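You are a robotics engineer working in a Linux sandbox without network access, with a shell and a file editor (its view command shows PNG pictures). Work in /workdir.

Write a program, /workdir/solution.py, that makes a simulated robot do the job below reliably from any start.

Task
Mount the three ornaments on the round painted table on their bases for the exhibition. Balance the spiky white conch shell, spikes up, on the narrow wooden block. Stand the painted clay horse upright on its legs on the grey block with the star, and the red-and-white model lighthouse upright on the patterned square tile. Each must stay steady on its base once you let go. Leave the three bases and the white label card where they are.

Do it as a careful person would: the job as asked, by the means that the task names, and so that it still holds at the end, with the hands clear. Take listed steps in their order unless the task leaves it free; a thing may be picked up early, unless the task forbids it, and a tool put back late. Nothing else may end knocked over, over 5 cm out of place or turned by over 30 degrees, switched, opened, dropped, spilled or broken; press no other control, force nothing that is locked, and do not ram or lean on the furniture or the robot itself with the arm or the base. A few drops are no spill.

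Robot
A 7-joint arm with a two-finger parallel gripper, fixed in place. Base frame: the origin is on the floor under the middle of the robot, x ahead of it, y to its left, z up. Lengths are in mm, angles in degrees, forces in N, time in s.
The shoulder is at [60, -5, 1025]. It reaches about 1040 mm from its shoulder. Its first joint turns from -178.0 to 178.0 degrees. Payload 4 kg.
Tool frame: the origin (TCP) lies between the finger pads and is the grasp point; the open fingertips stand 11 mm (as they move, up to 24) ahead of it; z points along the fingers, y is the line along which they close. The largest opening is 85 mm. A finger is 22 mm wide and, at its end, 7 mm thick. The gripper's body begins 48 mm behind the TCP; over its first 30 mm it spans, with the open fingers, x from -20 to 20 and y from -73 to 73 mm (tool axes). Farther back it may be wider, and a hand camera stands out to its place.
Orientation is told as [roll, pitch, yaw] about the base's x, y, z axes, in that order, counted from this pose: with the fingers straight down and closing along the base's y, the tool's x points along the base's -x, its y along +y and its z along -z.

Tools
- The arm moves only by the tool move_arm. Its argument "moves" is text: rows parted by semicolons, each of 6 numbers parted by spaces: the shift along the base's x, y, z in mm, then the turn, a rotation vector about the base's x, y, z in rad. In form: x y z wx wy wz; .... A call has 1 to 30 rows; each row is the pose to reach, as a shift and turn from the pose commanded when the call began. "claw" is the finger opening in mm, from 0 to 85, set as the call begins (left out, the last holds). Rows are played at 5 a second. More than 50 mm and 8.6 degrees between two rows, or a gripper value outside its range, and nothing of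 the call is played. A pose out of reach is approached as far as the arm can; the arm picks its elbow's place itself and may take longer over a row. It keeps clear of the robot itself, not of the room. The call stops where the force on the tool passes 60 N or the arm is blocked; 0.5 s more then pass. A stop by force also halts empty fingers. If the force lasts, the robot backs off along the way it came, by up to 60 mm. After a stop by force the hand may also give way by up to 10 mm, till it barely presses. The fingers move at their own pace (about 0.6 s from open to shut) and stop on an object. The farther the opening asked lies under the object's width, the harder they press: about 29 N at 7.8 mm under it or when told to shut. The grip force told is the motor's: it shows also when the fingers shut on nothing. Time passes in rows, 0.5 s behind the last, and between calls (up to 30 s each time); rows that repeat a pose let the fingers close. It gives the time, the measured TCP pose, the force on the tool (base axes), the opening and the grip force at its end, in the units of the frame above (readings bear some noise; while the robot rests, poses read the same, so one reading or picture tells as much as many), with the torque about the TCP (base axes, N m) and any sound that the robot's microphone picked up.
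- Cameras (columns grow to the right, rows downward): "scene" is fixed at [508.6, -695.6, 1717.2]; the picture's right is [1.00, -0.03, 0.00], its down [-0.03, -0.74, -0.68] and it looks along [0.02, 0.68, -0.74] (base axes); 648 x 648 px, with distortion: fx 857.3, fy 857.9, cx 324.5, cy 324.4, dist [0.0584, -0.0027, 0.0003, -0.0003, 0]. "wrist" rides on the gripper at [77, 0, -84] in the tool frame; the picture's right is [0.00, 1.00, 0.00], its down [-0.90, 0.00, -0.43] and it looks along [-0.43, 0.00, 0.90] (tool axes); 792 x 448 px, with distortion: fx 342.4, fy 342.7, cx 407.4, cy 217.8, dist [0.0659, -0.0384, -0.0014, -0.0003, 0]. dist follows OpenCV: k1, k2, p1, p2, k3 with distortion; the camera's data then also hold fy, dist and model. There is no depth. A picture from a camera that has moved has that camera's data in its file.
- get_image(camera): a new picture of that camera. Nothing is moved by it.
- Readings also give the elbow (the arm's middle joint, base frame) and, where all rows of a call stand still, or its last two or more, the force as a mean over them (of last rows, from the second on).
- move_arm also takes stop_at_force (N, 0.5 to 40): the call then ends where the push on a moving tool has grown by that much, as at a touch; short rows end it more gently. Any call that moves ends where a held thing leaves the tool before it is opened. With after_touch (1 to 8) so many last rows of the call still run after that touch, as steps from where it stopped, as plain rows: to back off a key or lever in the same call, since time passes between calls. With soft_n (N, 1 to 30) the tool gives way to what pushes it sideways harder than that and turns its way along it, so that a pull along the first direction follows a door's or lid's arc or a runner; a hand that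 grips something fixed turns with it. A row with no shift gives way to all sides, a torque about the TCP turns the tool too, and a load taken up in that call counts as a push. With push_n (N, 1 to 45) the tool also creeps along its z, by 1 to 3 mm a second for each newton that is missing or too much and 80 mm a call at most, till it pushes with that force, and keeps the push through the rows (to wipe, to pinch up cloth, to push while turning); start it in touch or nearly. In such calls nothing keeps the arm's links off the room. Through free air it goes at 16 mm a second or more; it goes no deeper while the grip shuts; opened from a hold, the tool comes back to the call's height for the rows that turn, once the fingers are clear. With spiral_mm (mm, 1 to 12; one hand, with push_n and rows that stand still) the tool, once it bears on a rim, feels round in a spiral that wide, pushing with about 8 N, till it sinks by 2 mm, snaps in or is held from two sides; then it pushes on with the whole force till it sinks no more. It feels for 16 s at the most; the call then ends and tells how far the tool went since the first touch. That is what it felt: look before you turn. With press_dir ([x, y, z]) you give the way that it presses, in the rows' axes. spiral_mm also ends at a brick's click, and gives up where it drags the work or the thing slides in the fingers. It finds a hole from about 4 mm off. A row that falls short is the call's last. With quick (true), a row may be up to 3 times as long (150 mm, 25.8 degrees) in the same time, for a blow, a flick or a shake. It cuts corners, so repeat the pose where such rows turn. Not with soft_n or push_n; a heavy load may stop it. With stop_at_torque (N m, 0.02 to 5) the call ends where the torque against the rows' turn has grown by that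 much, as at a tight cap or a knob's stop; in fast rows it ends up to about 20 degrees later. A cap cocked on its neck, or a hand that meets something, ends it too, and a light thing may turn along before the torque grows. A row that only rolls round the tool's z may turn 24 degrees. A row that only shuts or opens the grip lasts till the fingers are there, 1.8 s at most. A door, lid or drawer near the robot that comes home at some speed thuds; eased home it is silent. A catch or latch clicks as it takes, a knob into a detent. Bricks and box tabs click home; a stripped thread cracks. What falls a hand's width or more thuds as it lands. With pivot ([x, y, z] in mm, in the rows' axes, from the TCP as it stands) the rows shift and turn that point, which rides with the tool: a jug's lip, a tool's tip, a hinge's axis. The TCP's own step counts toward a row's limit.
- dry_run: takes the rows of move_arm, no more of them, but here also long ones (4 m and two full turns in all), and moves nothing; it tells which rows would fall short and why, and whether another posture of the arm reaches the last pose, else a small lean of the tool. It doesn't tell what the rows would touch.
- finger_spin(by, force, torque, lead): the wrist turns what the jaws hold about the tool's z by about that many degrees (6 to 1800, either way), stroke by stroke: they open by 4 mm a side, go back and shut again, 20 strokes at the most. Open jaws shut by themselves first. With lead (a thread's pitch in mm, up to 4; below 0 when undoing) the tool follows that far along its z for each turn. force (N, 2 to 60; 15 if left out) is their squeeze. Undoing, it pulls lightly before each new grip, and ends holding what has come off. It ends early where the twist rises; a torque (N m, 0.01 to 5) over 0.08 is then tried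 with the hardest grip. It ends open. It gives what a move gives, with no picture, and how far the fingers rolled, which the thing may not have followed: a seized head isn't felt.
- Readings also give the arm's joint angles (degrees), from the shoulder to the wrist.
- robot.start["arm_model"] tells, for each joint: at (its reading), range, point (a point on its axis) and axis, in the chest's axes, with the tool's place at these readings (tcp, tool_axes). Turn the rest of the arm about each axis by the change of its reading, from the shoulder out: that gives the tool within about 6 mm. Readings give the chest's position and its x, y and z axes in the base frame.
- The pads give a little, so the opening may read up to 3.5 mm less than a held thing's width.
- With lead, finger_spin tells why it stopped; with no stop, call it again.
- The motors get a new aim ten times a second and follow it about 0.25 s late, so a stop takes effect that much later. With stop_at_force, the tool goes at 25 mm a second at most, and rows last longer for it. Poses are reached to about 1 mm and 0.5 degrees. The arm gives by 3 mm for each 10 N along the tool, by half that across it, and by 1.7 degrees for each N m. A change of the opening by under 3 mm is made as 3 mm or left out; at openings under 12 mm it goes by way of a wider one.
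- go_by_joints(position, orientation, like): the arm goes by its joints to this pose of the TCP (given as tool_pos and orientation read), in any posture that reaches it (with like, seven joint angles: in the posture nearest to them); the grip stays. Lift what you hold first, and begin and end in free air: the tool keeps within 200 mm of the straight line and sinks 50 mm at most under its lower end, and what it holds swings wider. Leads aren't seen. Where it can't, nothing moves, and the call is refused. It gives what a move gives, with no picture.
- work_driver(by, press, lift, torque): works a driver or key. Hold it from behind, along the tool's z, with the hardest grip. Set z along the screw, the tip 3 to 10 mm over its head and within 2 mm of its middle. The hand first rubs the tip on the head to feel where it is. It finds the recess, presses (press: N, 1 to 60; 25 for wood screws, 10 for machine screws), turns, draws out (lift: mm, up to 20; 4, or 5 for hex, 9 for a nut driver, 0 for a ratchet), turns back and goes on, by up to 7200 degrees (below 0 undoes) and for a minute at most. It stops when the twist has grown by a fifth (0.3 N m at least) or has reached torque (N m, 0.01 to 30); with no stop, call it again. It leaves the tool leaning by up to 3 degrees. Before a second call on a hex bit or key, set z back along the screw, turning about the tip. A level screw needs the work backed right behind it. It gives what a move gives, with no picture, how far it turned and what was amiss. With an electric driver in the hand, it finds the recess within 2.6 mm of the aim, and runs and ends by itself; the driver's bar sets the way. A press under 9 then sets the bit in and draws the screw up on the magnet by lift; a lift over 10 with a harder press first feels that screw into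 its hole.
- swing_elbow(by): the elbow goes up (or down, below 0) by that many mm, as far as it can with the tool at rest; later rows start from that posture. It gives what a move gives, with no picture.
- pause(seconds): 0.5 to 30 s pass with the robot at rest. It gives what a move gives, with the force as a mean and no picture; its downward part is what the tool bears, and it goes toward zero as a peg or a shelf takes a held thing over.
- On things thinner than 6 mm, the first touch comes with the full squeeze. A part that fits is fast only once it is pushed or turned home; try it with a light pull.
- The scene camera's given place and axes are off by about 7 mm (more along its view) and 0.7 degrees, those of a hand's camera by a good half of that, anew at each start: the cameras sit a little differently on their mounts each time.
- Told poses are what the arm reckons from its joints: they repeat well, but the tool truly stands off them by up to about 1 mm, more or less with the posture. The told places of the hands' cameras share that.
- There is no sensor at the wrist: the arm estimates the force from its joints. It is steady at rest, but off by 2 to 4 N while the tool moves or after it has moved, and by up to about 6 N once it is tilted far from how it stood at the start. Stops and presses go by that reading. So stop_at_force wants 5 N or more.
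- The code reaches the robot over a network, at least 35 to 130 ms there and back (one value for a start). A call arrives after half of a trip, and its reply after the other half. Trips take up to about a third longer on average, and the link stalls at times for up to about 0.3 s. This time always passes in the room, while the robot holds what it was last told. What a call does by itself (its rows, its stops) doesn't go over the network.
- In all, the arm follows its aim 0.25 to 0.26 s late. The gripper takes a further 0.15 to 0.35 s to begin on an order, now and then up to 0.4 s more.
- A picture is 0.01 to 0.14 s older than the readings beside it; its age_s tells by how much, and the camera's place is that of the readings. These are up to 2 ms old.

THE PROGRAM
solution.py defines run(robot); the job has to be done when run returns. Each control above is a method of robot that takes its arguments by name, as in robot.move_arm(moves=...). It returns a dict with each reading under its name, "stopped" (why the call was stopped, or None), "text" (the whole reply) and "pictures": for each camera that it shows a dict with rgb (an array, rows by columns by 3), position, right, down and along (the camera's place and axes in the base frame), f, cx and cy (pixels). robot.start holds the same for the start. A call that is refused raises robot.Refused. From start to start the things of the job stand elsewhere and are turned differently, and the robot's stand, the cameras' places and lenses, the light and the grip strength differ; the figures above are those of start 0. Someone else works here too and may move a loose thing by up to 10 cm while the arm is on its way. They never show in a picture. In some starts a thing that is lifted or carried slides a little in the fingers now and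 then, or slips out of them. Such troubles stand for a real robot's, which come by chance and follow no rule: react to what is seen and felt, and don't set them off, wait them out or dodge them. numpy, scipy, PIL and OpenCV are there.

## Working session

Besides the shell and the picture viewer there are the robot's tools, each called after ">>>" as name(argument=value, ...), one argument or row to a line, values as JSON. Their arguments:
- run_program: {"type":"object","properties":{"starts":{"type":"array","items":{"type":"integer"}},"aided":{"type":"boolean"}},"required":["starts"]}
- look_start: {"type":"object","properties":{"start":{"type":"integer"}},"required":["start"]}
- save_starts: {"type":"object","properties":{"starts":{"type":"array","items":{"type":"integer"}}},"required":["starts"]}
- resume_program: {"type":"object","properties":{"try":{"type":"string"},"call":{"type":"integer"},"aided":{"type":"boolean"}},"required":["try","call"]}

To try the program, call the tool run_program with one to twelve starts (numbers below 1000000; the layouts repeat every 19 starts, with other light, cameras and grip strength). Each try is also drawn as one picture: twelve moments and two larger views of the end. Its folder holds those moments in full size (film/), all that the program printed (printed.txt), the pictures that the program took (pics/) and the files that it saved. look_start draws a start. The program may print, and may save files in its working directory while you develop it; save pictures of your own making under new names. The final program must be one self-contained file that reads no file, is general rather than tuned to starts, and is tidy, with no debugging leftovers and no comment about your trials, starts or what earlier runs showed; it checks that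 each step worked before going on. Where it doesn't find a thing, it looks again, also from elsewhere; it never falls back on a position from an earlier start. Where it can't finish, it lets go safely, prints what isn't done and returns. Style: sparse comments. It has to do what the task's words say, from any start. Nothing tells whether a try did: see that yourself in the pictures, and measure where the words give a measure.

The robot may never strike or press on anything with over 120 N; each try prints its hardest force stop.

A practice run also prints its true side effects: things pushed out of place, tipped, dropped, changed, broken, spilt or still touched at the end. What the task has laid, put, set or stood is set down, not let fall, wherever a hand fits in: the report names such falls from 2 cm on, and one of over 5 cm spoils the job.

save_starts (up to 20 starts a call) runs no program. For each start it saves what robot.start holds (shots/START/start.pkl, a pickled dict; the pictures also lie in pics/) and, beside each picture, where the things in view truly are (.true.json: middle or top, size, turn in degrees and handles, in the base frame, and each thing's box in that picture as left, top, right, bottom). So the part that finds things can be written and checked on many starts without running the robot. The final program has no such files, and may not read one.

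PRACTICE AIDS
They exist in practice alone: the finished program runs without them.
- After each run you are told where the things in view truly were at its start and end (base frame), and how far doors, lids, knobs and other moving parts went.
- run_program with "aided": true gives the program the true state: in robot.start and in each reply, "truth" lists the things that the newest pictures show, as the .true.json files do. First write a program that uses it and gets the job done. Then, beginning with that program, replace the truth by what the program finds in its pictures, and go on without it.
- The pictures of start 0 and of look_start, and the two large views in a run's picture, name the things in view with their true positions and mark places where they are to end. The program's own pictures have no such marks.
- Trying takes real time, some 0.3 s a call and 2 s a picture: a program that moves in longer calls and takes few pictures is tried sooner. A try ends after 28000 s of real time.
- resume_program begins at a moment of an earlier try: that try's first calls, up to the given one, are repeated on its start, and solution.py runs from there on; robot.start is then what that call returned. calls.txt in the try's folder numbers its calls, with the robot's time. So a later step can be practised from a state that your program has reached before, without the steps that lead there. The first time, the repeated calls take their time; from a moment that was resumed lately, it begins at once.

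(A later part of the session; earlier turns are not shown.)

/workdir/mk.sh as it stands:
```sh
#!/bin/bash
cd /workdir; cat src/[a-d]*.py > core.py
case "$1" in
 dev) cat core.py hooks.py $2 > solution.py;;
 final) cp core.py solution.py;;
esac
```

View /workdir/v_a.png

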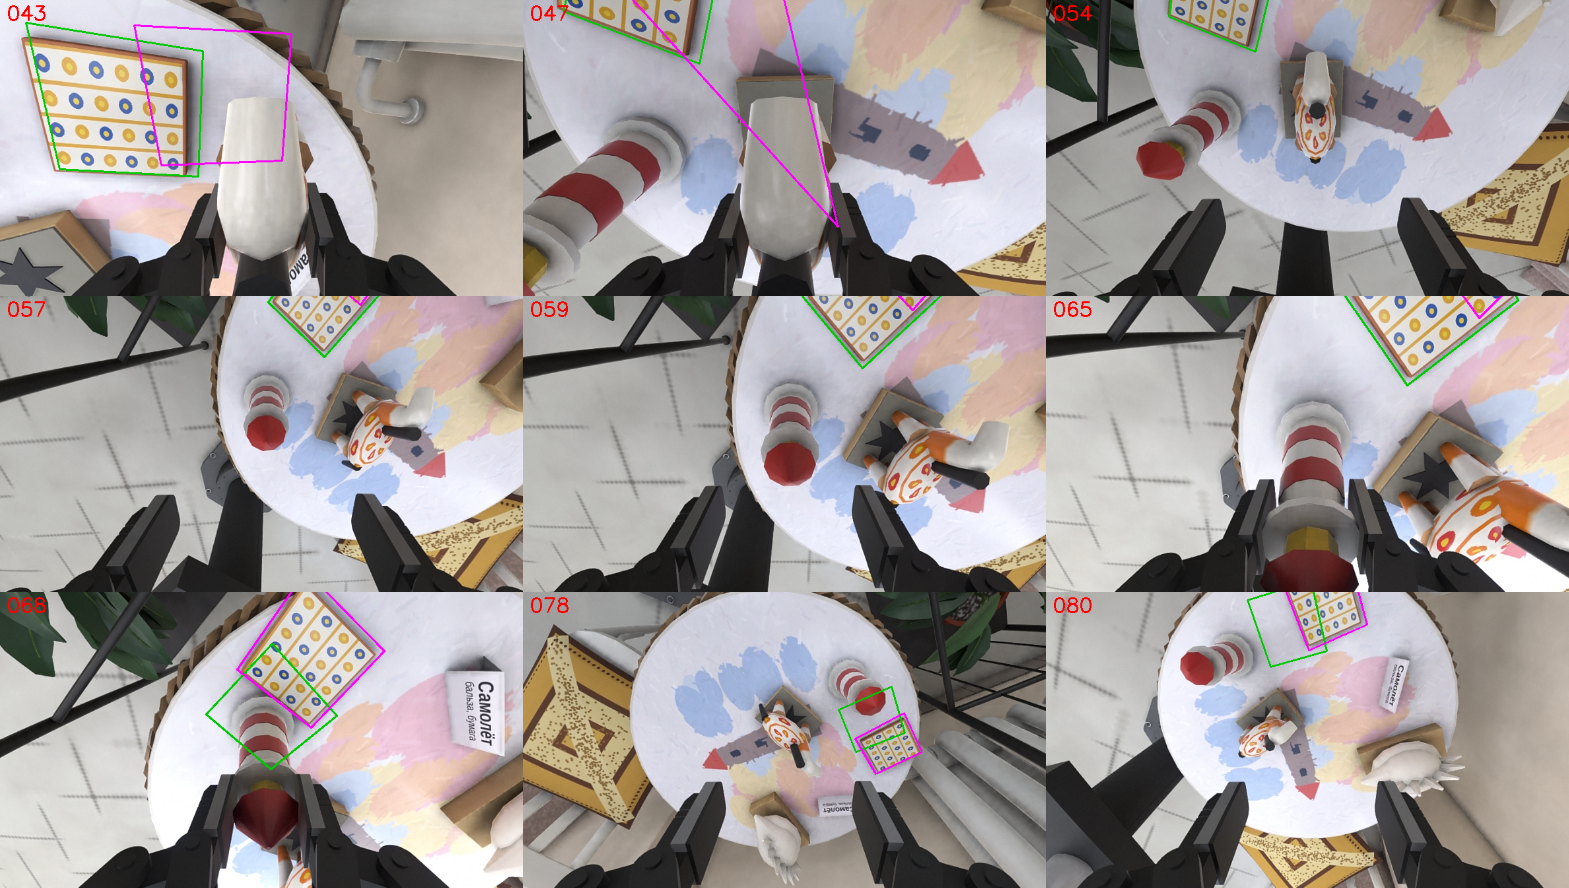

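View /workdir/v_b.png

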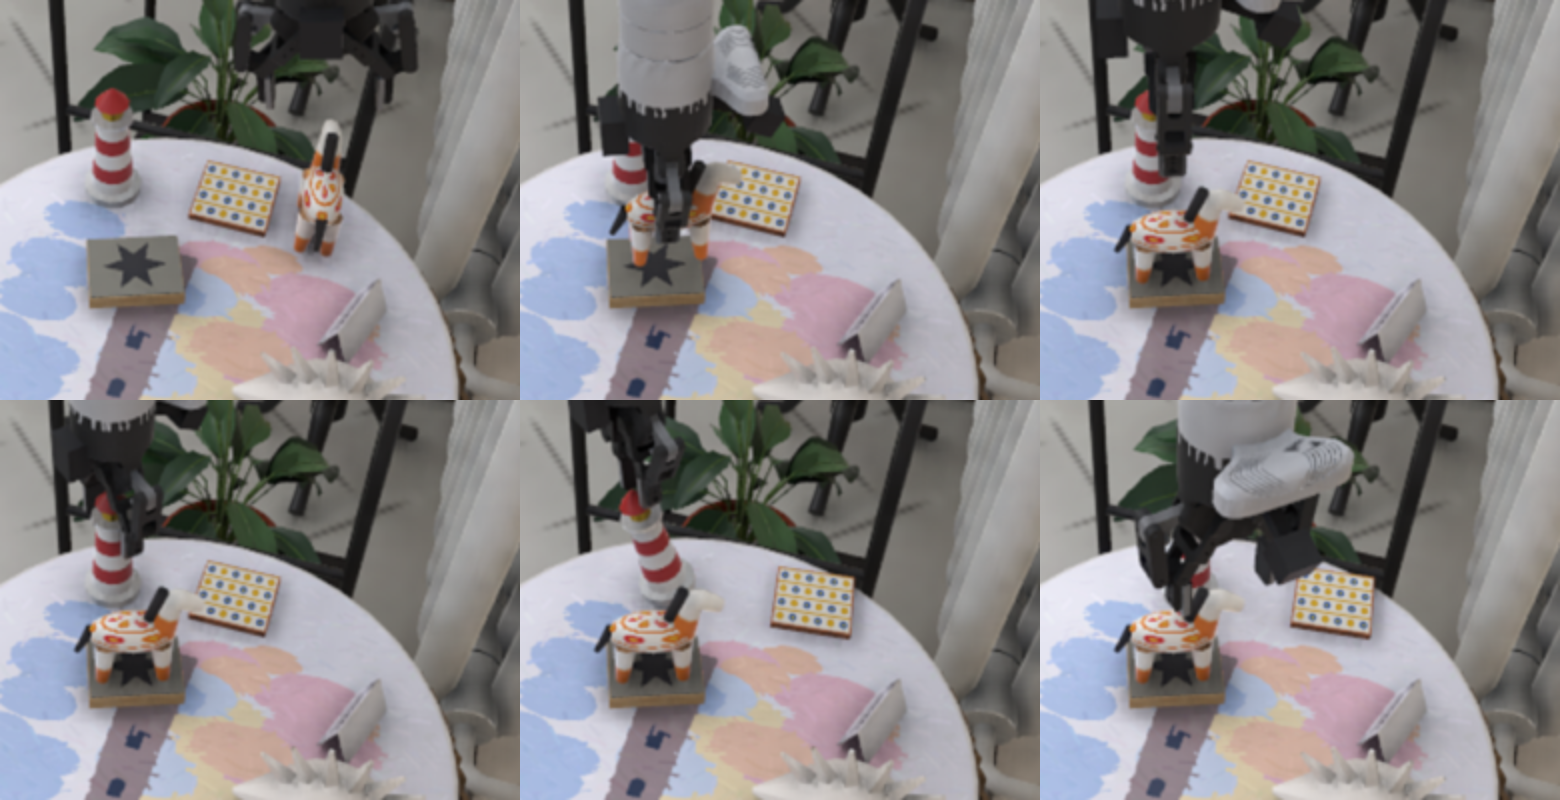

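```bash
cd /workdir && cat src/a_models.py | sed -n 20,225p
```

```text
# ---------------------------------------------------------------- geometry

def shift(*offset):
    pose = np.eye(4)
    pose[:3, 3] = np.hstack(offset)
    return pose


def turn(axis, degrees):
    pose = np.eye(4)
    pose[:3, :3] = Rotation.from_euler(axis, degrees, degrees=True).as_matrix()
    return pose


def carry(pose, points):
    return np.asarray(points, float) @ pose[:3, :3].T + pose[:3, 3]


def heading(degrees):
    return np.array([np.cos(np.radians(degrees)), np.sin(np.radians(degrees)), 0.0])


def bearing(vector):
    return np.degrees(np.arctan2(vector[1], vector[0]))


def wrap(degrees, period=360):
    return (degrees + period / 2) % period - period / 2


def tilt_of(pose):
    return np.degrees(np.arccos(np.clip(pose[2, 2], -1, 1)))


def upright(pose, level):
    return shift(pose[:2, 3], level) @ turn("z", bearing(pose[:3, 0]))


def angle_between(pose, other):
    return np.degrees(np.arccos(np.clip((np.trace(pose[:3, :3].T @ other[:3, :3]) - 1) / 2, -1, 1)))


def cone(start, end, start_radius, end_radius, sides=12):
    start, end = np.array(start, float), np.array(end, float)
    along = (end - start) / np.linalg.norm(end - start)
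    across = np.cross([0, 1, 0], along)
    across /= np.linalg.norm(across)
    angles = np.arange(sides) * 2 * np.pi / sides
    ring = np.outer(np.cos(angles), across) + np.outer(np.sin(angles), np.cross(along, across))
    return np.vstack([start + start_radius * ring, end + end_radius * ring])


def drum(bottom, top, bottom_radius, top_radius):
    return cone((0, 0, bottom), (0, 0, top), bottom_radius, top_radius)


def egg(middle, radii):
    lon, lat = [a.ravel() for a in np.meshgrid(np.arange(16) * np.pi / 8, np.arange(-3, 4) * np.pi / 8)]
    ball = np.c_[np.cos(lon) * np.cos(lat), np.sin(lon) * np.cos(lat), np.sin(lat)]
    return np.vstack([ball, UP, -UP]) * radii + middle


def box(xs, ys, zs):
    return np.array(list(itertools.product(xs, ys, zs)), float)


def surface_points(corners, spacing):
    """Evenly spread points on the convex hull of the corners, and their normals."""
    hull = ConvexHull(corners)
    a, b, c = corners[hull.simplices].transpose(1, 0, 2)
    areas = np.cumsum(np.linalg.norm(np.cross(b - a, c - a), axis=1) / 2)
    marks = np.arange(spacing ** 2 / 2, areas[-1], spacing ** 2)
    face = np.searchsorted(areas, marks)
    u, v = np.outer((0.7549, 0.5698), np.arange(1, len(face) + 1))[..., None] % 1
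    u, v = np.where(u + v > 1, 1 - u, u), np.where(u + v > 1, 1 - v, v)
    return a[face] + u * (b - a)[face] + v * (c - a)[face], hull.equations[face, :3]


# ---------------------------------------------------------------- models

# Blobs of share, lightness, its spread, redness and yellowness, as log ratios to the table's white.
PAINTS = {
    "shell": [(1, -0.22, 0.15, 0.03, 0.09)],
    "white": [(1, -0.3, 0.2, 0.03, 0.07)],
    "card": [(0.8, -0.18, 0.15, 0.02, 0.02), (0.2, -0.6, 0.25, 0.02, 0.02)],
    "dark": [(0.8, -1.35, 0.25, 0.04, 0.05), (0.2, -0.9, 0.25, 0.04, 0.05)],
    "star": [(1, -1.14, 0.15, -0.01, 0.0)],
    "grey": [(0.9, -0.53, 0.12, 0.0, 0.095), (0.1, -1.0, 0.2, -0.01, 0.02)],
    "wood": [(0.7, -0.38, 0.1, 0.15, 0.4), (0.3, -0.68, 0.15, 0.18, 0.42)],
    "brown": [(0.6, -0.95, 0.2, 0.36, 0.47), (0.4, -0.5, 0.2, 0.2, 0.28)],
    "red": [(0.8, -1.0, 0.18, 0.75, 0.4), (0.2, -0.7, 0.18, 0.4, 0.2)],
    "yellow": [(1, -0.9, 0.25, 0.15, 0.7)],
    "orange": [(0.7, -0.8, 0.22, 0.45, 0.6), (0.3, -0.5, 0.2, 0.22, 0.28)],
    "dappled": [(0.4, -0.15, 0.16, 0.03, 0.1), (0.3, -0.3, 0.18, 0.17, 0.24), (0.3, -0.6, 0.2, 0.4, 0.55)],
    "pattern": [(0.35, -0.05, 0.1, 0.01, 0.08), (0.25, -0.15, 0.12, 0.05, 0.25), (0.2, -0.3, 0.12, 0.12, 0.55),
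                (0.2, -0.45, 0.2, -0.08, -0.12)],
}


class Model:
    """A rigid thing made of painted convex parts, upright, with its foot at z = 0."""

    def __init__(self, name, parts, period=360, falls=(), lookalikes=()):
        self.name = name
        self.period = period
        self.paints = np.array([list(PAINTS).index(paint) for paint, _ in parts])
        self.parts = [corners for _, corners in parts]
        self.corners = np.vstack(self.parts)
        self.height = self.corners[:, 2].max()
        self.middle = UP * self.height / 2
        planes = [np.unique(ConvexHull(p).equations.round(4), axis=0) for p in self.parts]
        self.planes = np.vstack(planes).astype(np.float32)
        self.first_plane = np.cumsum([0] + [len(p) for p in planes[:-1]])
        skins = [surface_points(p, 4.5) for p in self.parts]
        skin, normals = [np.vstack(rows) for rows in zip(*skins)]
        paints = np.repeat(self.paints, [len(points) for points, _ in skins])
        outer = self.depths(skin + 0.2 * normals).min(axis=1) > 0
        self.skin, self.normals, self.skin_paints = skin[outer], normals[outer], paints[outer]
        self.falls = [self.resting(fall @ shift(-self.middle)) for fall in falls]
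        self.lookalikes = [shift(self.middle) @ change @ shift(-self.middle) for change in (np.eye(4), *lookalikes)]

    def resting(self, pose, level=0.0):
        return shift(0, 0, level - carry(pose, self.corners)[:, 2].min()) @ pose

    def depths(self, points):
        return np.maximum.reduceat(points @ self.planes[:, :3].T + self.planes[:, 3], self.first_plane, axis=1)

    def entries(self, eye, points):
        """Where each ray from the eye enters each part, in mm behind its point (inf: it misses)."""
        rays = (points - eye).astype(np.float32)
        slope = rays @ self.planes[:, :3].T
        room = -(self.planes[:, :3] @ eye.astype(np.float32) + self.planes[:, 3] + 0.3)
        cut = room / np.where(np.abs(slope) < 1e-6, 1e-6, slope)
        enter = np.maximum.reduceat(np.where(slope <= -1e-6, cut, -9), self.first_plane, axis=1)
        leave = np.minimum.reduceat(np.where(slope > -1e-6, cut, 9), self.first_plane, axis=1)
        return np.where(enter < leave, (enter - 1) * np.linalg.norm(rays, axis=1)[:, None], np.inf)


def conch_parts():
    parts = [("shell", egg((0, 0, 42), (46, 37, 34))), ("shell", egg((0, 0, 23), (55, 38, 23))),
             ("shell", cone((-36, -1, 41), (-76, -4, 36), 22, 3))]
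    roots = (41, 45), (38, 59), (27, 69), (12, 75), (-5, 76), (-22, 72), (-34, 61)
    tips = (73, 48), (65, 72), (46, 92), (19, 103), (-10, 105), (-37, 97), (-59, 80)
    return parts + [("shell", cone((x0, 2, z0), (x1, 7, z1), 8.6, 1.9, 6)) for (x0, z0), (x1, z1) in zip(roots, tips)]


def horse_parts():
    parts = [("dappled", egg((-4.5, 0, 55), (38.5, 17, 19.5))),
             ("orange", cone((24, 0, 56), (30, 0, 80), 13.2, 11.2)),
             ("white", cone((30, 0, 80), (34, 0, 98), 11.2, 9.6)),
             ("white", cone((33, 0, 99), (58, 0, 88), 9.8, 7.3)),
             ("dark", cone((12.3, 0, 70), (24.4, 0, 107.7), 5.3, 5.8)),
             ("dark", cone((-39.6, 0, 60), (-53.5, 0, 30), 5.4, 2.5))]
    for (hoof, hip), side in itertools.product([(-30.4, -26), (27, 22.5)], (1, -1)):
        knee = (hoof + 0.41 * (hip - hoof), 11.4 * side, 21)
        parts += [("orange", cone((hoof, 13.1 * side, 0.5), knee, 5, 7.6, 8)),
                  ("white", cone(knee, (hip, 8.9 * side, 51.5), 7.6, 11.3, 8))]
    return parts


def lighthouse_parts():
    levels = 11, 28.3, 45.2, 66.3, 83.2, 101.6
    radii = np.interp(levels, (11, 101.6), (22.2, 15))
    tower = [("red" if k % 2 else "white", drum(*levels[k:k + 2], *radii[k:k + 2])) for k in range(5)]
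    return tower + [("white", drum(0, 11, 29.8, 29.8)), ("white", drum(101.6, 106.7, 20.8, 20.8)),
                    ("yellow", drum(106.7, 121.6, 10, 10)), ("red", drum(121.6, 138.6, 16.3, 1))]


def hand_parts(opening):
    """The gripper, its camera and the wrist as convex parts in the tool frame."""
    pad = opening / 2
    ahead = np.sqrt(57.2 ** 2 - (pad - 5.1) ** 2) - 43.3
    parts = []
    for side in (1, -1):
        outline = [(pad + 7, ahead - 10), (pad + 17, ahead - 13), (pad + 32, ahead - 38), (70, -92), (25, -92)]
        link = [(pad + 14, ahead - 32), (pad + 1, ahead - 27), (6, -80), (20, -80)]
        parts += [box((-11, 11), (side * pad, side * (pad + 8)), (ahead - 27, ahead + 11)),
                  np.array([(x, side * y, z) for y, z in outline for x in (-15, 15)]),
                  np.array([(x, side * y, z) for y, z in link for x in (-20, 20)])]
    return parts + [box((-20, 20), (-38, 38), (-48, -80)), drum(-76, -330, 39, 46),
                    box((-56, -30), (-22, 22), (-76, -122)), box((60, 100), (-17, 17), (-75, -112)),
                    box((30, 70), (-10, 10), (-93, -122)), box((30, 82), (-47, 47), (-125, -175))]


CONCH = Model("conch shell", conch_parts(), falls=[turn("x", a) for a in (113, -127, 80, -80)],
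              lookalikes=[turn("z", 180)] + [turn("y", a) for a in (-38, -20, 20, 38)])
HORSE = Model("clay horse", horse_parts(), falls=[turn("x", 89), turn("x", -89)], lookalikes=[turn("z", 180)])
LIGHTHOUSE = Model("lighthouse", lighthouse_parts(), period=0, falls=[turn("y", 96), turn("y", 75)])
BLOCK = Model("wooden block", [("wood", box((-70, 70), (-30, 30), zs)) for zs in ((0, 23), (23, 24))], period=180)
LINO = Model("grey block", [("wood", box((-45, 45), (-35, 35), (0, 13))), ("grey", box((-45, 45), (-35, 35), (13, 16))),
                            ("star", drum(15, 16.5, 14, 14))], period=180)
TILE = Model("tile", [("brown", box((-40, 40), (-40, 40), (0, 7))),
                      ("pattern", box((-39, 39), (-39, 39), (7, 8)))], period=90)
LABEL = Model("label card", [("card", np.vstack([box((-38, 38), (-16, 16), (0,)), box((-38, 38), (0,), (38,))]))],
              period=180)
BASE_OF = {CONCH: BLOCK, HORSE: LINO, LIGHTHOUSE: TILE}
THINGS = [LIGHTHOUSE, HORSE, CONCH, LINO, BLOCK, TILE, LABEL]
```

```bash
cd /workdir && cat src/c_arm.py src/c_scene.py; cat hooks.py
```

```text
# ---------------------------------------------------------------- arm

DOWNWARD = np.diag([-1.0, 1.0, -1.0, 1.0])
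UPPER_ARM, FOREARM, HAND_LENGTH = 420.8, 314.3, 309.5


class Trouble(Exception):
    """A step that did not work."""


def state_of(pose):
    """A tool pose as x, y, z, its lean from straight down (two angles) and its yaw."""
    axis = np.cross(-UP, pose[:3, 2])
    lean = axis * np.arctan2(np.linalg.norm(axis), -pose[2, 2]) / max(np.linalg.norm(axis), 1e-9)
    return np.r_[pose[:3, 3], np.degrees(lean[:2]), bearing(Rotation.from_rotvec(-lean).apply(-pose[:3, 0]))]


def pose_of(state):
    lean = np.eye(4)
    lean[:3, :3] = Rotation.from_rotvec(np.radians([state[3], state[4], 0])).as_matrix()
    return shift(state[:3]) @ lean @ turn("z", state[5]) @ DOWNWARD


def posture(pose):
    """The wrist's distance from the shoulder, its bend and its roll, with the elbow up."""
    along, ahead = pose[:3, 2], -pose[:3, 0]
    wrist = pose[:3, 3] - HAND_LENGTH * along - SHOULDER
    reach = np.linalg.norm(wrist)
    sag = np.arccos(np.clip((reach ** 2 + FOREARM ** 2 - UPPER_ARM ** 2) / (2 * reach * FOREARM), -1, 1))
    slope = np.arcsin(wrist[2] / reach) - sag
    forearm = heading(bearing(wrist)) * np.cos(slope) + UP * np.sin(slope)
    roll = np.degrees(np.arctan2(np.cross(forearm, ahead) @ along, -forearm @ ahead))
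    return reach, np.degrees(np.arccos(np.clip(forearm @ along, -1, 1))), roll


def reachable(pose, spare=0):
    reach, bend, roll = posture(pose)
    return 330 < reach < 718 + 2.5 * spare and 20 < bend < 108 + spare and abs(roll) < 158 + spare


def eased(pose):
    """The pose, leaned outward as far as it takes to reach it."""
    outward = bearing(pose[:3, 3] - SHOULDER)
    step = shift(pose[:3, 3]) @ turn("z", outward) @ turn("y", -1) @ turn("z", -outward) @ shift(-pose[:3, 3])
    for _ in range(45):
        if posture(pose)[0] > 712:
            pose = step @ pose
    return pose


def between(start, end, step, swing):
    """States from after the start to the end, at most a step (mm) and a swing (degrees) apart."""
    change = end - start
    count = max(np.linalg.norm(change[:3]) / step, np.linalg.norm(change[3:]) / swing, 1)
    return list(np.linspace(start, end, int(np.ceil(count)) + 1)[1:])


def unwound(start, roll, goal):
    """The goal's state, with its yaw counted the way round that the last joint allows."""
    end = state_of(goal)
    direct = wrap(end[5] - start[5])
    turned = posture(goal)[2] - roll + bearing(end[:3] - SHOULDER) - bearing(start[:3] - SHOULDER)
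    end[5] = start[5] + (direct if abs(direct) < 20 else turned + wrap(direct - turned))
    return end


class Arm:
    def __init__(self, robot):
        self.robot = robot
        self.note(robot.start)

    def note(self, reply):
        self.pose = shift(reply["tool_pos"]) @ turn("xyz", reply["orientation"]) @ DOWNWARD
        self.width = reply["width"]
        self.joints = reply["joint angles"]
        self.stopped = reply["stopped"]
        self.slipped = "left the tool" in (self.stopped or "")

    def play(self, states, **options):
        """Goes through the states until they end or an expected touch stops the arm."""
        for first in range(0, len(states), 20):
            rows = []
            for state in states[first:first + 20]:
                pose = pose_of(state)
                turned = Rotation.from_matrix(pose[:3, :3] @ self.pose[:3, :3].T).as_rotvec()
                rows.append(np.r_[pose[:3, 3] - self.pose[:3, 3], turned])
            moves = ";".join(" ".join(f"{value:.4f}" for value in row) for row in rows)
            try:
                self.note(self.robot.move_arm(moves=moves, **options))
            except self.robot.Refused as refusal:
                raise Trouble(f"a move was refused ({refusal})") from refusal
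            if self.slipped:
                raise Trouble("the ornament slipped out of the fingers")
            if self.stopped and "stop_at_force" in options:
                return
            if self.stopped or np.linalg.norm(self.pose[:3, 3] - pose[:3, 3]) > 6 or angle_between(self.pose, pose) > 4:
                raise Trouble("the arm fell short")

    def move(self, *goals, step=42, swing=7.5, **options):
        states, roll = [state_of(self.pose)], self.joints[6]
        for goal in goals:
            states += between(states[-1], unwound(states[-1], roll, goal), step, swing)
            roll = posture(goal)[2]
        self.play(states[1:] + states[-1:], **options)

    def follow(self, waypoints):
        states = [state_of(self.pose)]
        for waypoint in waypoints:
            states += between(states[-1], waypoint, 20, 7)
        self.play(states[1:] + states[-1:])

    def rise(self, height):
        if self.pose[2, 3] < height - 25:
            self.move(eased(shift(0, 0, height - self.pose[2, 3]) @ self.pose), step=25)

    def set_claw(self, opening):
        self.play([state_of(self.pose)] * 4, claw=opening)

    def feel_to(self, goal, beyond, way=None):
        """Goes to the goal and a little beyond it, till it touches. Returns how far short of the goal it is."""
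        way = goal[:3, 2] if way is None else way
        short = np.inf
        for _ in range(3):
            before, now = short, state_of(self.pose)
            far = (goal[:3, 3] - now[:3]) @ way
            high, low, end = [unwound(now, self.joints[6], shift(-back * way) @ goal)
                              for back in (min(far, 70), min(far, 8), -beyond)]
            states = between(now, high, 5, 2) + between(high, low, 5, 2) + between(low, end, 2, 2)
            self.play(states + states[-1:], stop_at_force=5.5)
            short = (goal[:3, 3] - self.pose[:3, 3]) @ way
            if not self.stopped or short < 2.5 or before - short < 2:
                break
        return short


# ---------------------------------------------------------------- scene

LEVEL = 10, 10, 0.01, 0.01, 0.01, 15
LOOSE = 10, 10, 5, 6, 6, 15
IN_HAND = 1.5, 1.5, 6, 3, 9, 3
CLEAR_Z = TABLE_Z + 190


def judge(model, pose, sights):
    """How many views' worth of the thing is seen, and how well they bear the pose out (over 0.4 is good)."""
    seen, colours, edges = np.array([agreement(model, pose, *sight) for sight in sights]).T
    return seen.sum(), seen @ (edges + 0.1 * np.minimum(colours - 0.5, 0.5)) / max(seen.sum(), 0.05)


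def apart(model, pose, other):
    """The farthest that any of the thing lies from where it does in the other pose."""
    points = model.corners if model.period else np.array([0 * UP, model.height * UP])
    return min(np.linalg.norm(carry(pose, points) - carry(other @ turn("z", yaw), points), axis=1).max()
               for yaw in range(0, 360, model.period or 360))


class Scene:
    """Where the table and the things on it were last seen, and the tool poses at which grasps have missed."""

    def __init__(self, arm):
        self.arm = arm
        self.mount = self.tint = None
        self.poses = {}
        self.doubts = {}
        self.demands = dict.fromkeys(THINGS, 0.37)
        self.misses = []
        self.surveys = 0
        self.table = find_table([View(picture) for picture in arm.robot.start["pictures"].values()])

    def picture(self):
        picture = self.arm.robot.get_image(camera="wrist")["pictures"]["wrist"]
        return picture, [carry(self.arm.pose, part) for part in hand_parts(self.arm.width)[:6]]

    def shoot(self, held=None):
        picture, hand = self.picture()
        return Shot(picture, self.mount, self.tint, self.table, hand, self.parts(held) if held else ())

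    def parts(self, *models):
        return [carry(self.poses[model], part) for model in models for part in model.parts]

    def sights(self, model, shots):
        """Each shot with its pixels that no finger or other ornament hides."""
        sights = []
        for shot in shots:
            distance = {m: np.linalg.norm(carry(pose, m.middle) - shot.eye) for m, pose in self.poses.items()}
            limit = distance.get(model, np.inf) if model in BASE_OF else np.inf
            nearer = [m for m in BASE_OF if m is not model and distance.get(m, np.inf) < limit]
            free = shot.free.copy()
            shot.blank_out(free, self.parts(*nearer), 4)
            sights.append((shot, free))
        return sights

    def level(self, place):
        """The height of the table, or of the base at that place."""
        for base in set(BASE_OF.values()) & set(self.poses):
            if base.depths(carry(np.linalg.inv(self.poses[base]), [[place[0], place[1], TABLE_Z + 3]])).min() < 0:
                return TABLE_Z + base.height
        return TABLE_Z

    def settle(self, model, pose, sights):
        """The best pose near the given one; a slightly tilted fit has to beat a level one."""
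        if model not in BASE_OF:
            return fit(model, pose, sights, LEVEL)
        pose = fit(model, pose, sights, LEVEL, slacks=(10, 10, 8, 8, 6))
        pose = fit(model, model.resting(pose, self.level(carry(pose, model.middle))), sights, LOOSE)
        if not model.period:
            pose = shift(pose[:3, 3]) @ turn("z", bearing(pose[:3, 2])) @ turn("y", tilt_of(pose))
        if tilt_of(pose) > 25:
            return pose
        level = fit(model, upright(pose, self.level(pose[:3, 3])), sights, LEVEL)
        if apart(model, pose, level) < 6 or judge(model, level, sights)[1] > judge(model, pose, sights)[1] - 0.05:
            return level
        return pose

    def locate(self, model, shots):
        """Finds the thing anew: where it was, else standing elsewhere, else fallen."""
        sights = self.sights(model, shots)
        before = self.poses.pop(model, None)
        loads = [self.poses[m] for m, base in BASE_OF.items() if base is model and m in self.poses]
        covered = before is not None and any(np.hypot(*(load - before)[:2, 3]) < 50 for load in loads)

        def rated(start):
            pose = self.settle(model, start, sights)
            seen, score = judge(model, pose, sights)
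            return score * min(seen / 0.6, 1) + 0.15 * (covered and apart(model, pose, before) < 5), pose

        def with_lookalikes(starts):
            fits = sorted(map(rated, starts), key=lambda item: -item[0])
            likely = [pose for score, pose in fits[:2] if score > 0.1]
            return fits + [rated(pose @ change) for pose in likely for change in model.lookalikes]

        found = [] if before is None else with_lookalikes([before])
        for stance in [np.eye(4)] + model.falls:
            if found and max(score for score, _ in found) > 0.5:
                break
            found += with_lookalikes(guesses(model, stance, sights, self.table, 8))
        score, pose = max(found, key=lambda item: item[0], default=(0, None))
        if score > self.demands[model]:
            self.poses[model] = pose
        elif model in BASE_OF:
            self.demands[model] = max(self.demands[model] - 0.015, 0.29)

    def seek_table(self):
        views = [View(self.arm.robot.get_image(camera="scene")["pictures"]["scene"])]
        for azimuth in (-30, 0, 30):
            self.arm.move(pose_of(np.r_[SHOULDER + 480 * heading(azimuth), 0, 0, azimuth + 60]))
            views.append(View(self.picture()[0]))
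        self.table = find_table(views)
        if self.table is None:
            raise Trouble("the round table was not seen")

    def survey(self):
        """Looks at the table from all round and finds everything anew."""
        variant, self.surveys = self.surveys, self.surveys + 1
        self.arm.rise(CLEAR_Z)
        if self.table is None:
            self.seek_table()
        side = np.sign(self.arm.joints[6]) or 1
        pictures = []
        for yaw, back, height in ((35, 130, 275), (110, 100, 275), (180, 50, 275), (225, 0, 195), (280, 100, 275)):
            yaw, height = -side * (yaw + 17 * (variant % 3)), height + 15 * (variant % 2)
            place = self.table - back * heading(bearing(self.table - SHOULDER) + yaw) + height * UP
            out = place - SHOULDER
            place[:2] -= out[:2] * max(0, 1 - 660 / np.hypot(*out[:2]))
            self.arm.move(pose_of(np.r_[place, 0, 0, bearing(out) + yaw]))
            pictures.append(self.picture())
        if self.mount is None:
            self.calibrate(pictures)
        self.locate_all(pictures)

    def locate_all(self, pictures):
        shots = [Shot(picture, self.mount, self.tint, self.table, hand) for picture, hand in pictures]
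        for model in THINGS:
            self.locate(model, shots)
        for model in [m for m in BASE_OF if m not in self.poses]:
            self.locate(model, shots)
        if self.tint is None and LINO in self.poses:
            self.tint = find_tint(self.poses[LINO], self.sights(LINO, shots))
        return shots

    def calibrate(self, pictures):
        shots = [Shot(picture, np.zeros(6), None, self.table, hand) for picture, hand in pictures]
        table = find_table(shots)
        self.table = self.table if table is None else table
        self.mount = find_mount(shots, self.table)
        for _ in range(2):
            self.mount = find_mount(self.locate_all(pictures), self.table, self.parts(*self.poses))
            if len(self.poses) == len(THINGS):
                break

    def confirm(self, shot, target, held=None):
        """Follows the target in a new shot, and raises Trouble if anything is not where it was."""
        for model, pose in list(self.poses.items()):
            sights = self.sights(model, [shot])
            if model in (held, LABEL) or judge(model, pose, sights)[0] < (0.1 if model is target else 0.5):
                continue
            now = fit(model, pose, sights, LEVEL)
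            seen, score = judge(model, now, sights)
            if score > (0.36 if model is target and seen > 0.4 else 0.25) and apart(model, now, pose) < 12:
                if model is target and seen > 0.4:
                    self.poses[model] = now
            elif model not in self.doubts or apart(model, self.doubts[model], pose) > 4:
                self.doubts[model] = pose
                raise Trouble(f"the {model.name} is not where it was")

    def follow_held(self, model, grip):
        """A new shot, and the held thing's pose in the hand as that shows it."""
        tool = self.arm.pose
        self.poses[model] = tool @ grip
        shot = self.shoot(model)
        sights = [(shot, shot.free)]
        # The pads may square up a thing that they take askew.
        askew = np.degrees(np.arcsin(np.clip(grip[2, 1] * grip[1, 1], -1, 1))) if model is HORSE else 0
        found = []
        for square in {0, -round(askew / 4) * 4}:
            for slide, swing in ((0, 0), (12, 0), (4, 14), (4, -14)):
                start = shift(0, 0, -slide) @ tool @ turn("xy", (square, swing)) @ grip
                pose = fit(model, start, sights, IN_HAND, tool)
                found.append((judge(model, pose, sights)[1] - 0.0015 * apart(model, pose, tool @ grip), pose))
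        score, pose = max(found, key=lambda item: item[0])
        if score > 0.3:
            self.poses[model] = pose
        return shot, np.linalg.inv(tool) @ self.poses[model]

    def mounted(self, model):
        base = BASE_OF[model]
        if model not in self.poses or base not in self.poses:
            return False
        pose = np.linalg.inv(self.poses[base]) @ self.poses[model]
        feet = carry(pose, model.corners[model.corners[:, 2] < 3])
        within = (np.abs(feet[:, :2]) < base.corners[:, :2].max(axis=0)).all()
        centred = np.hypot(*pose[:2, 3]) < 18 and abs(pose[1, 3]) < 14
        return within and centred and tilt_of(pose) < 8 and abs(pose[2, 3] - base.height) < 5


import pickle, time, traceback
np.set_printoptions(suppress=True,precision=1,linewidth=200)
LOG=open('log.txt','w'); REC=[]; STATE={'t':0,'truth':{}}
NAMES={'clay horse':HORSE,'lino block':LINO,'small model lighthouse':LIGHTHOUSE,'painted tile':TILE,'conch shell':CONCH,'wooden plaque':BLOCK,'exhibit label':LABEL}
def log(*a): print(f"{STATE['t']:.0f}",*a,file=LOG,flush=True)
def brief(m,p):
    w=carry(p,m.corners); return np.r_[(w.min(0)+w.max(0))[:2]/2,w[:,2].min()-705,bearing(p[:3,0]),tilt_of(p)]
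def tru(m):
    t=STATE['truth'].get(m)
    return '' if t is None else f"true {t['centre'][:2]} {t['foot_top_z'][0]-705} {t['yaw']} {t['tilt']}"
class Spy:
    def __init__(s,r): s.r=r; s.start=r.start; s.Refused=r.Refused; s.n=0
    def __getattr__(s,name):
        def call(**k):
            r=getattr(s.r,name)(**k); s.n+=1
            STATE['t']=r.get('t',STATE['t'])
            if 'truth' in r and name=='get_image': STATE['truth']={NAMES[t['name']]:t for t in r['truth'] if t['name'] in NAMES}
            if name=='get_image':
                j=STATE['job']
                REC.append(dict(n=s.n,pic=r['pictures'][k['camera']],truth=r.get('truth'),tool=j.arm.pose,width=j.arm.width,mount=j.scene.mount,tint=j.scene.tint,C=j.scene.table,poses={m.name:p for m,p in j.scene.poses.items()},held=j.held and j.held.name))
            elif name!='dry_run':
                ex=[l for l in r['text'].split('\n') if 'reach' in l or 'sound' in l or 'hear' in l or 'microphone' in l]
                log(f' .{s.n}',{a:b for a,b in k.items() if a!='moves'},r['tool_pos'],r['orientation'],'F',r['contact_force'],'w',r['width'],r['grasp_force'],'J',np.round(r['joint angles']).astype(int),(r['stopped'] or '')[:70],*ex)
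            return r
        return call
def hook(cls,name,after):
    f=getattr(cls,name)
    def g(self,*a,**k):
        r=f(self,*a,**k); after(self,r,*a); return r
    setattr(cls,name,g)
_judge=judge
def _la(sc,shots,*a):
    for m in THINGS:
        log('S',m.name,*([brief(m,sc.poses[m]),np.array(judge(m,sc.poses[m],sc.sights(m,shots))).round(2).tolist()] if m in sc.poses else ['MISSING']),tru(m))
hook(Scene,'locate_all',_la)
hook(Scene,'calibrate',lambda sc,r,*a:log('mount',sc.mount[:3],np.degrees(sc.mount[3:]),sc.table))
_confirm=Scene.confirm
def confirm(sc,shot,target,held=None):
    o=[]
    for m,p in sc.poses.items():
        if m is held: continue
        si=sc.sights(m,[shot]); q=fit(m,p,si,LEVEL); a,b=judge(m,q,si)
        if a>.05: o.append(f'{m.name[:5]} {a:.2f} {b:.2f} {apart(m,p,q):.1f}')
    log('C',' | '.join(o))
    _confirm(sc,shot,target,held)
    if target: log('T',target.name,brief(target,sc.poses[target]),tru(target))
Scene.confirm=confirm
def _fh(sc,r,m,grip):
    d=r[1]@np.linalg.inv(grip); c=carry(np.linalg.inv(grip),[0,0,0])
    log('H',m.name,'d',d[:3,3],Rotation.from_matrix(d[:3,:3]).as_rotvec(degrees=True),np.array(judge(m,sc.poses[m],[(r[0],r[0].free)])).round(2).tolist(),brief(m,sc.poses[m]),tru(m))
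hook(Scene,'follow_held',_fh)
hook(Arm,'feel_to',lambda a,r,*x:log('short',round(r,1)))
_ti=Trouble.__init__
def _tinit(s,msg): log('TROUBLE',msg); _ti(s,msg)
Trouble.__init__=_tinit
hook(Job,'__init__',lambda j,r,*a:STATE.update(job=j))
_run=run
def run(robot):
    t=time.time()
    try: _run(Spy(robot))
    finally: log('end',round(time.time()-t)); pickle.dump(REC,open('rec.pkl','wb'))
```

```bash
cd /workdir && ./mk.sh dev && python3 -c "
import cv2,numpy as np
r='runs/033_start410/pics/'
cv2.imwrite('v_a.png',np.hstack([cv2.imread(r+n+'_wrist.png') for n in ('065','068')]))"
```

```text
(no output)
```

>>> run_program(
  starts=[410],
  aided=true,
)

```text
start 410: the program ran to its end; ended at 178 s after 89 calls; force stops 0; side effects: none; picture: runs/034_start410/film.png
truly, at the start (base frame, mm): clay horse middle [733.0, 339.0, 760.0], turned 98.0 degrees; lino block middle [582.0, 210.0, 713.0], turned 113.0 degrees; small model lighthouse middle [524.0, 312.0, 772.0], turned 12.0 degrees; painted tile middle [650.0, 337.0, 709.0], turned -179.0 degrees; conch shell middle [595.0, 61.0, 757.0], turned -2.0 degrees; wooden plaque middle [786.0, 96.0, 717.0], turned -83.0 degrees
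truly, at the end (base frame, mm): clay horse middle [593.0, 213.0, 776.0], turned 22.0 degrees; lino block middle [582.0, 210.0, 713.0], turned 113.0 degrees; small model lighthouse middle [648.0, 338.0, 780.0], turned 10.0 degrees; painted tile middle [650.0, 337.0, 709.0], turned -179.0 degrees; conch shell middle [783.0, 95.0, 781.0], turned 5.0 degrees; wooden plaque middle [786.0, 96.0, 717.0], turned -83.0 degrees; exhibit label middle [790.0, 220.0, 724.0], turned -110.0 degrees
Looking again: the conch shell is not where it was.
All three ornaments stand on their bases.
```

```bash
cd /workdir && cut -c1-200 runs/034_start410/log.txt | sed -n '20,200p' | grep -v '^[0-9]* S '
```

```text
40  .11 {'claw': 85} [595.1, 62.5, 886.7] [0.2, -0.1, 178.1] F [1.5, 0.5, 0.0] w 85.1 0.0 J [  3  40  -6  80   5  61 -12] 
40 C light 0.77 0.66 0.5 | conch 1.00 0.70 0.6 | grey  1.00 0.68 0.6 | tile 0.53 0.87 0.8
40 T conch shell [593.6  62.2  -0.   -2.3   0. ] true [595.0, 61.0] 0.0 -2.0 0
43  .13 {'claw': 85} [595.1, 62.6, 836.8] [0.0, 0.3, 177.6] F [0.9, 1.2, 0.6] w 85.1 0.1 J [  3  43  -6  84   5  53 -13] 
43 C light 0.48 0.60 0.6 | conch 1.00 0.01 4.9 | grey  1.00 0.68 0.9
43 TROUBLE the conch shell is not where it was
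44  .15 {} [594.9, 62.1, 895.2] [0.0, 0.3, 177.6] F [-0.2, 0.3, -0.1] w 85.1 0.0 J [  3  39  -6  80   4  61 -12] 
48  .16 {} [587.2, 42.4, 994.8] [-0.2, -0.1, 57.1] F [1.0, 1.0, -0.6] w 85.1 0.1 J [  18   33   25   73  -13   77 -117] 
52  .18 {} [711.8, 103.2, 996.2] [0.3, 0.0, 136.3] F [0.6, 0.9, 0.2] w 85.1 0.0 J [ 10  56   8  25  -6  99 -51] 
56  .20 {} [677.1, 189.6, 994.0] [0.0, -0.2, -145.2] F [0.1, 0.2, -0.3] w 85.1 0.1 J [16 52 -4 34  3 94 17] 
58  .22 {} [634.2, 163.3, 914.5] [-0.1, 0.1, -101.8] F [1.4, 1.0, 0.5] w 85.1 0.1 J [  9  46 -14  62  10  73  56] 
61  .24 {} [566.4, 236.1, 995.5] [0.1, 0.0, -37.6] F [2.5, -0.3, -0.2] w 85.1 0.1 J [ 10  40 -30  64  19  81 105] 
75  .26 {'claw': 85} [501.6, 66.6, 894.9] [-0.3, -0.1, 178.3] F [1.5, 1.3, 0.1] w 85.1 0.1 J [ 12  28   5 100  -3  52  -7] 
76  .27 {'claw': 85} [501.9, 67.6, 886.7] [0.3, 0.1, 178.4] F [1.6, 1.1, -0.2] w 85.1 0.0 J [ 12  29   5 100  -3  51  -8] 
76 C light 0.50 0.52 0.8 | conch 1.00 0.66 0.7 | grey  0.81 0.72 0.7
76 T conch shell [500.   67.7  -0.   -2.    0. ] true [501.0, 66.0] 0.0 -2.0 0
78  .29 {'claw': 85} [501.1, 68.0, 836.9] [-0.2, -0.1, 178.0] F [1.3, 0.3, 1.4] w 85.1 0.1 J [ 11  33   4 104  -4  43  -7] 
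78 C light 0.19 0.25 1.6 | conch 1.00 0.65 0.1 | grey  0.75 0.83 1.5
78 T conch shell [500.   67.7  -0.   -2.    0. ] true [501.0, 66.0] 0.0 -2.0 0
83  .31 {'stop_at_force': 5.5} [502.7, 67.9, 760.6] [0.2, 0.2, 178.0] F [0.6, 0.3, 3.4] w 85.1 0.1 J [ 11  42   4 106  -4  32  -7] 
84  .32 {'stop_at_force': 5.5} [502.7, 68.1, 760.6] [-0.3, 0.2, 178.0] F [2.6, 2.1, 5.8] w 85.1 0.1 J [ 11  42   3 106  -4  32  -6] 
84 short -1.4
85  .33 {'claw': 0} [502.4, 66.2, 761.3] [0.4, 0.2, 177.8] F [1.7, -1.7, 8.3] w 75.9 40.7 J [ 11  42   4 106  -4  32  -7] 
87  .34 {} [500.8, 67.5, 774.9] [-0.2, 0.0, 177.9] F [1.6, 0.8, -1.5] w 75.9 40.7 J [ 11  40   3 106  -4  34  -7] 
87 H conch shell d [-1.1  0.   1. ] [ 1.5 -0.2 -0.6] [0.91, 0.6] [498.2  68.5  13.3  -1.5   1.7] true [500.0, 67.0] 13.0 -2.0 2
87 C grey  0.38 0.77 4.7
92  .36 {} [763.6, 94.5, 801.5] [0.0, 7.5, -173.8] F [0.4, 0.6, -1.3] w 75.9 40.5 J [ 8 63  2 47 -2 62  0] 
93  .37 {} [778.1, 96.5, 802.6] [-0.1, 8.1, -173.3] F [0.0, 0.7, -1.5] w 75.9 40.1 J [ 8 65  2 43 -2 64  0] 
93 H conch shell d [-0.9 -0.1  1.7] [ 1.9  0.1 -0.7] [0.91, 0.57] [777.5  98.2  39.6   7.4   8.5] true [778.0, 96.0] 31.0 6.0 8
93 C clay  0.12 0.75 2.2 | woode 0.15 0.96 0.8 | tile 0.38 0.91 1.2 | label 1.00 0.26 0.7
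93 T wooden block [785.7  97.4  -0.    6.8   0. ] true [786.0, 96.0] 0.0 -83.0 0
96  .39 {'stop_at_force': 5.5} [779.4, 96.2, 787.8] [1.7, 7.7, -174.0] F [1.2, 0.9, -0.8] w 75.9 40.5 J [10 66  4 42 -2 64 -2] stopped in row 11: the force on the tool changed by as much as was ask
96 short 0.8
98  .40 {'claw': 85} [779.4, 96.1, 787.9] [1.8, 7.7, -174.0] F [1.1, 0.8, 0.2] w 84.8 0.0 J [10 66  4 42 -1 64 -2] 
100  .41 {} [775.2, 96.9, 817.9] [1.8, 7.7, -174.0] F [1.0, 1.2, 0.6] w 84.8 0.1 J [10 64  4 42 -1 67 -2] 
101  .42 {} [761.9, 98.4, 912.0] [1.8, 7.7, -174.0] F [1.5, 0.6, 1.3] w 84.8 0.0 J [10 58  4 38 -1 77 -2] 
103  .43 {'claw': 85} [761.9, 98.4, 911.6] [1.8, 7.7, -174.0] F [1.6, 0.6, 1.3] w 84.8 0.1 J [10 58  4 38 -1 77 -2] 
103 C clay  0.78 0.67 0.5 | conch 1.00 0.71 3.8 | grey  0.42 0.84 1.6 | woode 0.10 0.93 0.4 | tile 1.00 0.86 0.7 | label 1.00 0.45 0.9
103 T conch shell [781.2  96.5  24.    5.6   0. ] true [783.0, 95.0] 24.0 5.0 0
107  .45 {'claw': 85} [717.4, 319.6, 890.9] [9.2, 0.6, -81.6] F [2.0, -0.9, 0.8] w 84.8 0.1 J [ 24  62 -11  33  13  76  68] 
107 C light 0.55 0.67 0.9 | clay  1.00 0.49 4.8 | conch 0.54 0.61 1.1 | grey  0.90 0.74 1.5 | woode 0.56 0.86 1.2 | tile 1.00 0.75 0.9 | label 1.00 0.75 1.0
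107 T clay horse [736.5 331.9  -0.1 101.    0. ] true [733.0, 339.0] 0.0 98.0 0
109  .47 {'claw': 64} [726.3, 320.3, 841.3] [7.8, -0.1, -78.9] F [1.5, 1.7, 0.5] w 64.0 0.0 J [ 24  68 -11  30  13  75  71] 
109 C light 0.17 0.62 1.0 | clay  1.00 0.42 2.3 | grey  0.85 0.78 2.5 | woode 0.56 0.85 1.3 | tile 1.00 0.80 1.4 | label 1.00 0.62 1.2
109 T clay horse [735.6 331.9  -0.1  99.5   0. ] true [733.0, 339.0] 0.0 98.0 0
114  .49 {'stop_at_force': 5.5} [735.6, 321.8, 766.5] [8.3, 0.0, -80.5] F [0.2, 0.1, 2.2] w 64.0 0.2 J [ 24  73 -11  32  14  68  69] 
115  .50 {'stop_at_force': 5.5} [735.4, 321.9, 767.0] [7.8, -0.1, -80.5] F [0.2, -0.3, 1.8] w 64.0 0.2 J [ 24  74 -11  30  13  70  69] 
115 short 0.1
117  .51 {'claw': 0} [735.9, 322.6, 769.9] [7.7, -0.1, -80.6] F [0.3, -0.7, 4.3] w 38.0 40.5 J [ 24  74 -11  29  13  70  69] 
118  .52 {} [735.4, 322.2, 784.7] [7.7, -0.1, -80.6] F [1.2, 0.7, -0.5] w 38.0 40.7 J [ 24  73 -11  29  13  72  69] 
118 H clay horse d [-0.7 -1.3  1.6] [-5.8 -0.4 -1. ] [0.88, 0.47] [737.2 331.1  14.8 100.3   5.5] true [734.0, 339.0] 15.0 100.0 7
118 C grey  0.53 0.44 3.6 | tile 1.00 0.72 1.2
124  .54 {} [635.8, 233.5, 811.0] [2.3, 0.5, -157.9] F [2.0, 0.1, -1.7] w 38.0 40.4 J [23 54  1 64  2 61 -2] 
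126  .55 {} [576.0, 208.0, 811.0] [2.3, 0.5, -157.9] F [1.8, 0.1, -1.0] w 38.0 40.5 J [23 47  0 81  2 52 -2] 
126 H clay horse d [-0.3  0.1  0.7] [-2.   0.5  0.8] [0.95, 0.68] [584.4 210.1  41.1  22.3   2.1] true [592.0, 214.0] 42.0 22.0 2
126 C light 0.83 0.63 0.6 | grey  0.21 0.88 1.2 | tile 0.23 0.83 0.9
126 T grey block [581.8 210.7  -0.   22.9   0. ] true [582.0, 210.0] 0.0 113.0 0
129  .57 {'stop_at_force': 5.5} [576.6, 208.0, 784.6] [2.2, 0.2, -158.3] F [1.5, 1.2, 0.3] w 38.0 40.7 J [23 49  1 82  2 49 -3] stopped in row 12: the force on the tool changed by as much as was ask
129 short -0.6
131  .58 {'claw': 64} [576.6, 208.0, 784.7] [2.2, 0.7, -158.3] F [1.1, 1.3, 0.5] w 64.0 0.1 J [23 49  1 82  2 48 -3] 
132  .59 {} [575.4, 209.0, 814.5] [2.2, 0.7, -158.3] F [1.9, -0.2, -0.4] w 64.0 0.0 J [24 46  0 82  2 52 -3] 
134  .60 {} [573.0, 211.9, 909.6] [2.2, 0.7, -158.3] F [0.6, 0.1, -0.2] w 64.0 0.1 J [24 39  0 76  2 65 -3] 
136  .61 {'claw': 85} [573.1, 211.8, 909.5] [2.2, 0.7, -158.3] F [0.5, 0.0, -0.2] w 85.1 0.0 J [24 39  0 76  2 65 -3] 
136 C light 1.00 0.71 0.2 | clay  1.00 0.59 2.7 | conch 0.05 0.71 1.7 | grey  0.32 0.57 0.5 | woode 0.12 0.85 1.0 | tile 0.37 0.81 0.4
136 T clay horse [585.9 209.   16.4  23.3   0. ] true [593.0, 213.0] 16.0 22.0 0
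138  .63 {'claw': 85} [523.4, 312.6, 928.3] [-0.1, 0.0, -142.8] F [0.9, 0.1, 0.0] w 85.1 0.1 J [31 39 -5 72  3 69  1] 
138 C light 1.00 0.73 0.6 | clay  1.00 0.68 3.9 | grey  0.53 0.58 0.9 | woode 0.14 0.72 1.5 | tile 0.37 0.89 1.0
138 T lighthouse [524.2 312.8   0.  -80.1   0. ] true [524.0, 312.0] 0.0 12.0 0
140  .65 {'claw': 66} [524.5, 311.9, 877.8] [-0.1, -0.3, -140.1] F [0.4, -0.2, 0.5] w 66.0 0.0 J [31 43 -6 76  4 62  3] 
140 C light 1.00 0.72 0.2 | clay  1.00 0.70 2.6 | grey  0.59 0.58 0.9 | tile 0.32 0.94 1.2
140 T lighthouse [524.3 313.    0.  -74.1   0. ] true [524.0, 312.0] 0.0 12.0 0
145  .67 {'stop_at_force': 5.5} [524.3, 313.7, 804.6] [0.1, -0.1, -134.2] F [0.7, 0.8, 1.0] w 66.0 0.0 J [30 48 -6 80  6 52  7] 
146  .68 {'stop_at_force': 5.5} [524.6, 312.6, 802.6] [0.1, 0.0, -134.2] F [0.6, 0.7, 0.9] w 66.0 0.0 J [30 48 -6 80  6 52  7] 
146 short -0.4
148  .69 {'claw': 0} [524.7, 312.6, 802.8] [0.0, 0.0, -134.2] F [0.6, 0.6, 1.1] w 40.3 41.5 J [30 48 -6 80  6 52  8] 
150  .70 {} [524.5, 312.7, 820.0] [0.1, 0.0, -134.2] F [0.9, 1.1, -0.7] w 40.3 40.5 J [30 47 -7 79  6 54  8] 
150 H lighthouse d [-0.5 -0.4  0.6] [ 0.2  0.  -0.6] [0.91, 0.66] [523.8 312.8  16.8 -73.6   0.1] true [524.0, 312.0] 17.0 12.0 0
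150 C clay  0.71 0.59 3.1 | grey  0.68 0.70 1.6 | tile 0.35 0.90 0.9
154  .72 {} [649.3, 338.0, 836.5] [0.3, 0.3, -133.7] F [0.8, 0.1, -0.9] w 40.3 40.3 J [28 62 -6 42  6 76 14] 
154 H lighthouse d [-0.4 -0.3  0.7] [ 0.3  0.  -0.5] [0.91, 0.68] [649.2 338.3  33.  -73.2   0.3] true [649.0, 337.0] 33.0 12.0 0
154 C conch 0.14 0.47 12.5 | woode 0.38 0.79 1.3 | tile 0.35 0.75 1.3 | label 1.00 0.70 0.5
154 T tile [649.4 338.1   0.    1.3   0. ] true [650.0, 337.0] 0.0 -179.0 0
157  .74 {'stop_at_force': 5.5} [649.3, 338.7, 812.0] [-0.4, 0.1, -133.7] F [0.1, 0.9, 0.8] w 40.3 41.0 J [28 64 -6 42  6 74 14] stopped in row 11: the force on the tool changed by as much as was ask
157 short 1.4
159  .75 {'claw': 66} [649.3, 338.8, 812.0] [-0.4, 0.1, -133.7] F [0.0, 1.0, 0.9] w 66.0 0.0 J [28 64 -6 42  6 74 14] 
160  .76 {} [649.7, 337.8, 842.0] [-0.4, 0.1, -133.7] F [0.9, 0.2, 0.1] w 66.0 0.0 J [28 63 -6 40  6 78 14] 
162  .77 {} [649.5, 337.2, 937.2] [0.4, 1.9, -133.7] F [0.9, 0.0, 0.0] w 66.0 0.0 J [28 58 -6 33  5 87 15] 
163  .78 {'claw': 85} [649.4, 337.3, 937.3] [0.4, 1.9, -133.7] F [0.9, 0.0, 0.0] w 84.8 0.2 J [28 58 -6 33  5 87 15] 
163 C light 1.00 0.72 2.0 | clay  1.00 0.61 2.8 | conch 0.86 0.63 1.5 | grey  0.48 0.66 1.2 | woode 0.52 0.72 0.3 | tile 0.31 0.56 0.6 | label 1.00 0.79 0.6
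163 T lighthouse [647.9 339.3   8.  -72.3   0. ] true [648.0, 338.0] 8.0 10.0 0
167  .80 {} [557.2, 266.5, 980.0] [-0.2, 0.0, -40.1] F [0.1, 0.5, 1.0] w 84.8 0.2 J [ 15  41 -27  64  18  79 100] 
170  .82 {} [674.9, 234.2, 979.5] [0.1, 0.1, -122.7] F [0.8, 0.8, 0.2] w 84.8 0.0 J [19 55 -9 31  7 94 34] 
174  .84 {} [681.8, 147.8, 980.6] [-0.1, 0.0, 159.7] F [0.3, 0.0, 0.1] w 84.8 0.0 J [ 14  50   4  40  -3  90 -32] 
176  .86 {} [635.8, 162.7, 900.0] [0.0, -0.3, 117.3] F [0.7, 1.2, 0.5] w 84.8 0.1 J [ 21  46  12  64 -10  71 -72] 
178  .88 {} [588.5, 75.1, 980.0] [-0.3, 0.1, 54.5] F [0.3, 0.4, 1.6] w 84.8 0.0 J [  24   35   29   74  -16   76 -121] 
178 end 300
```

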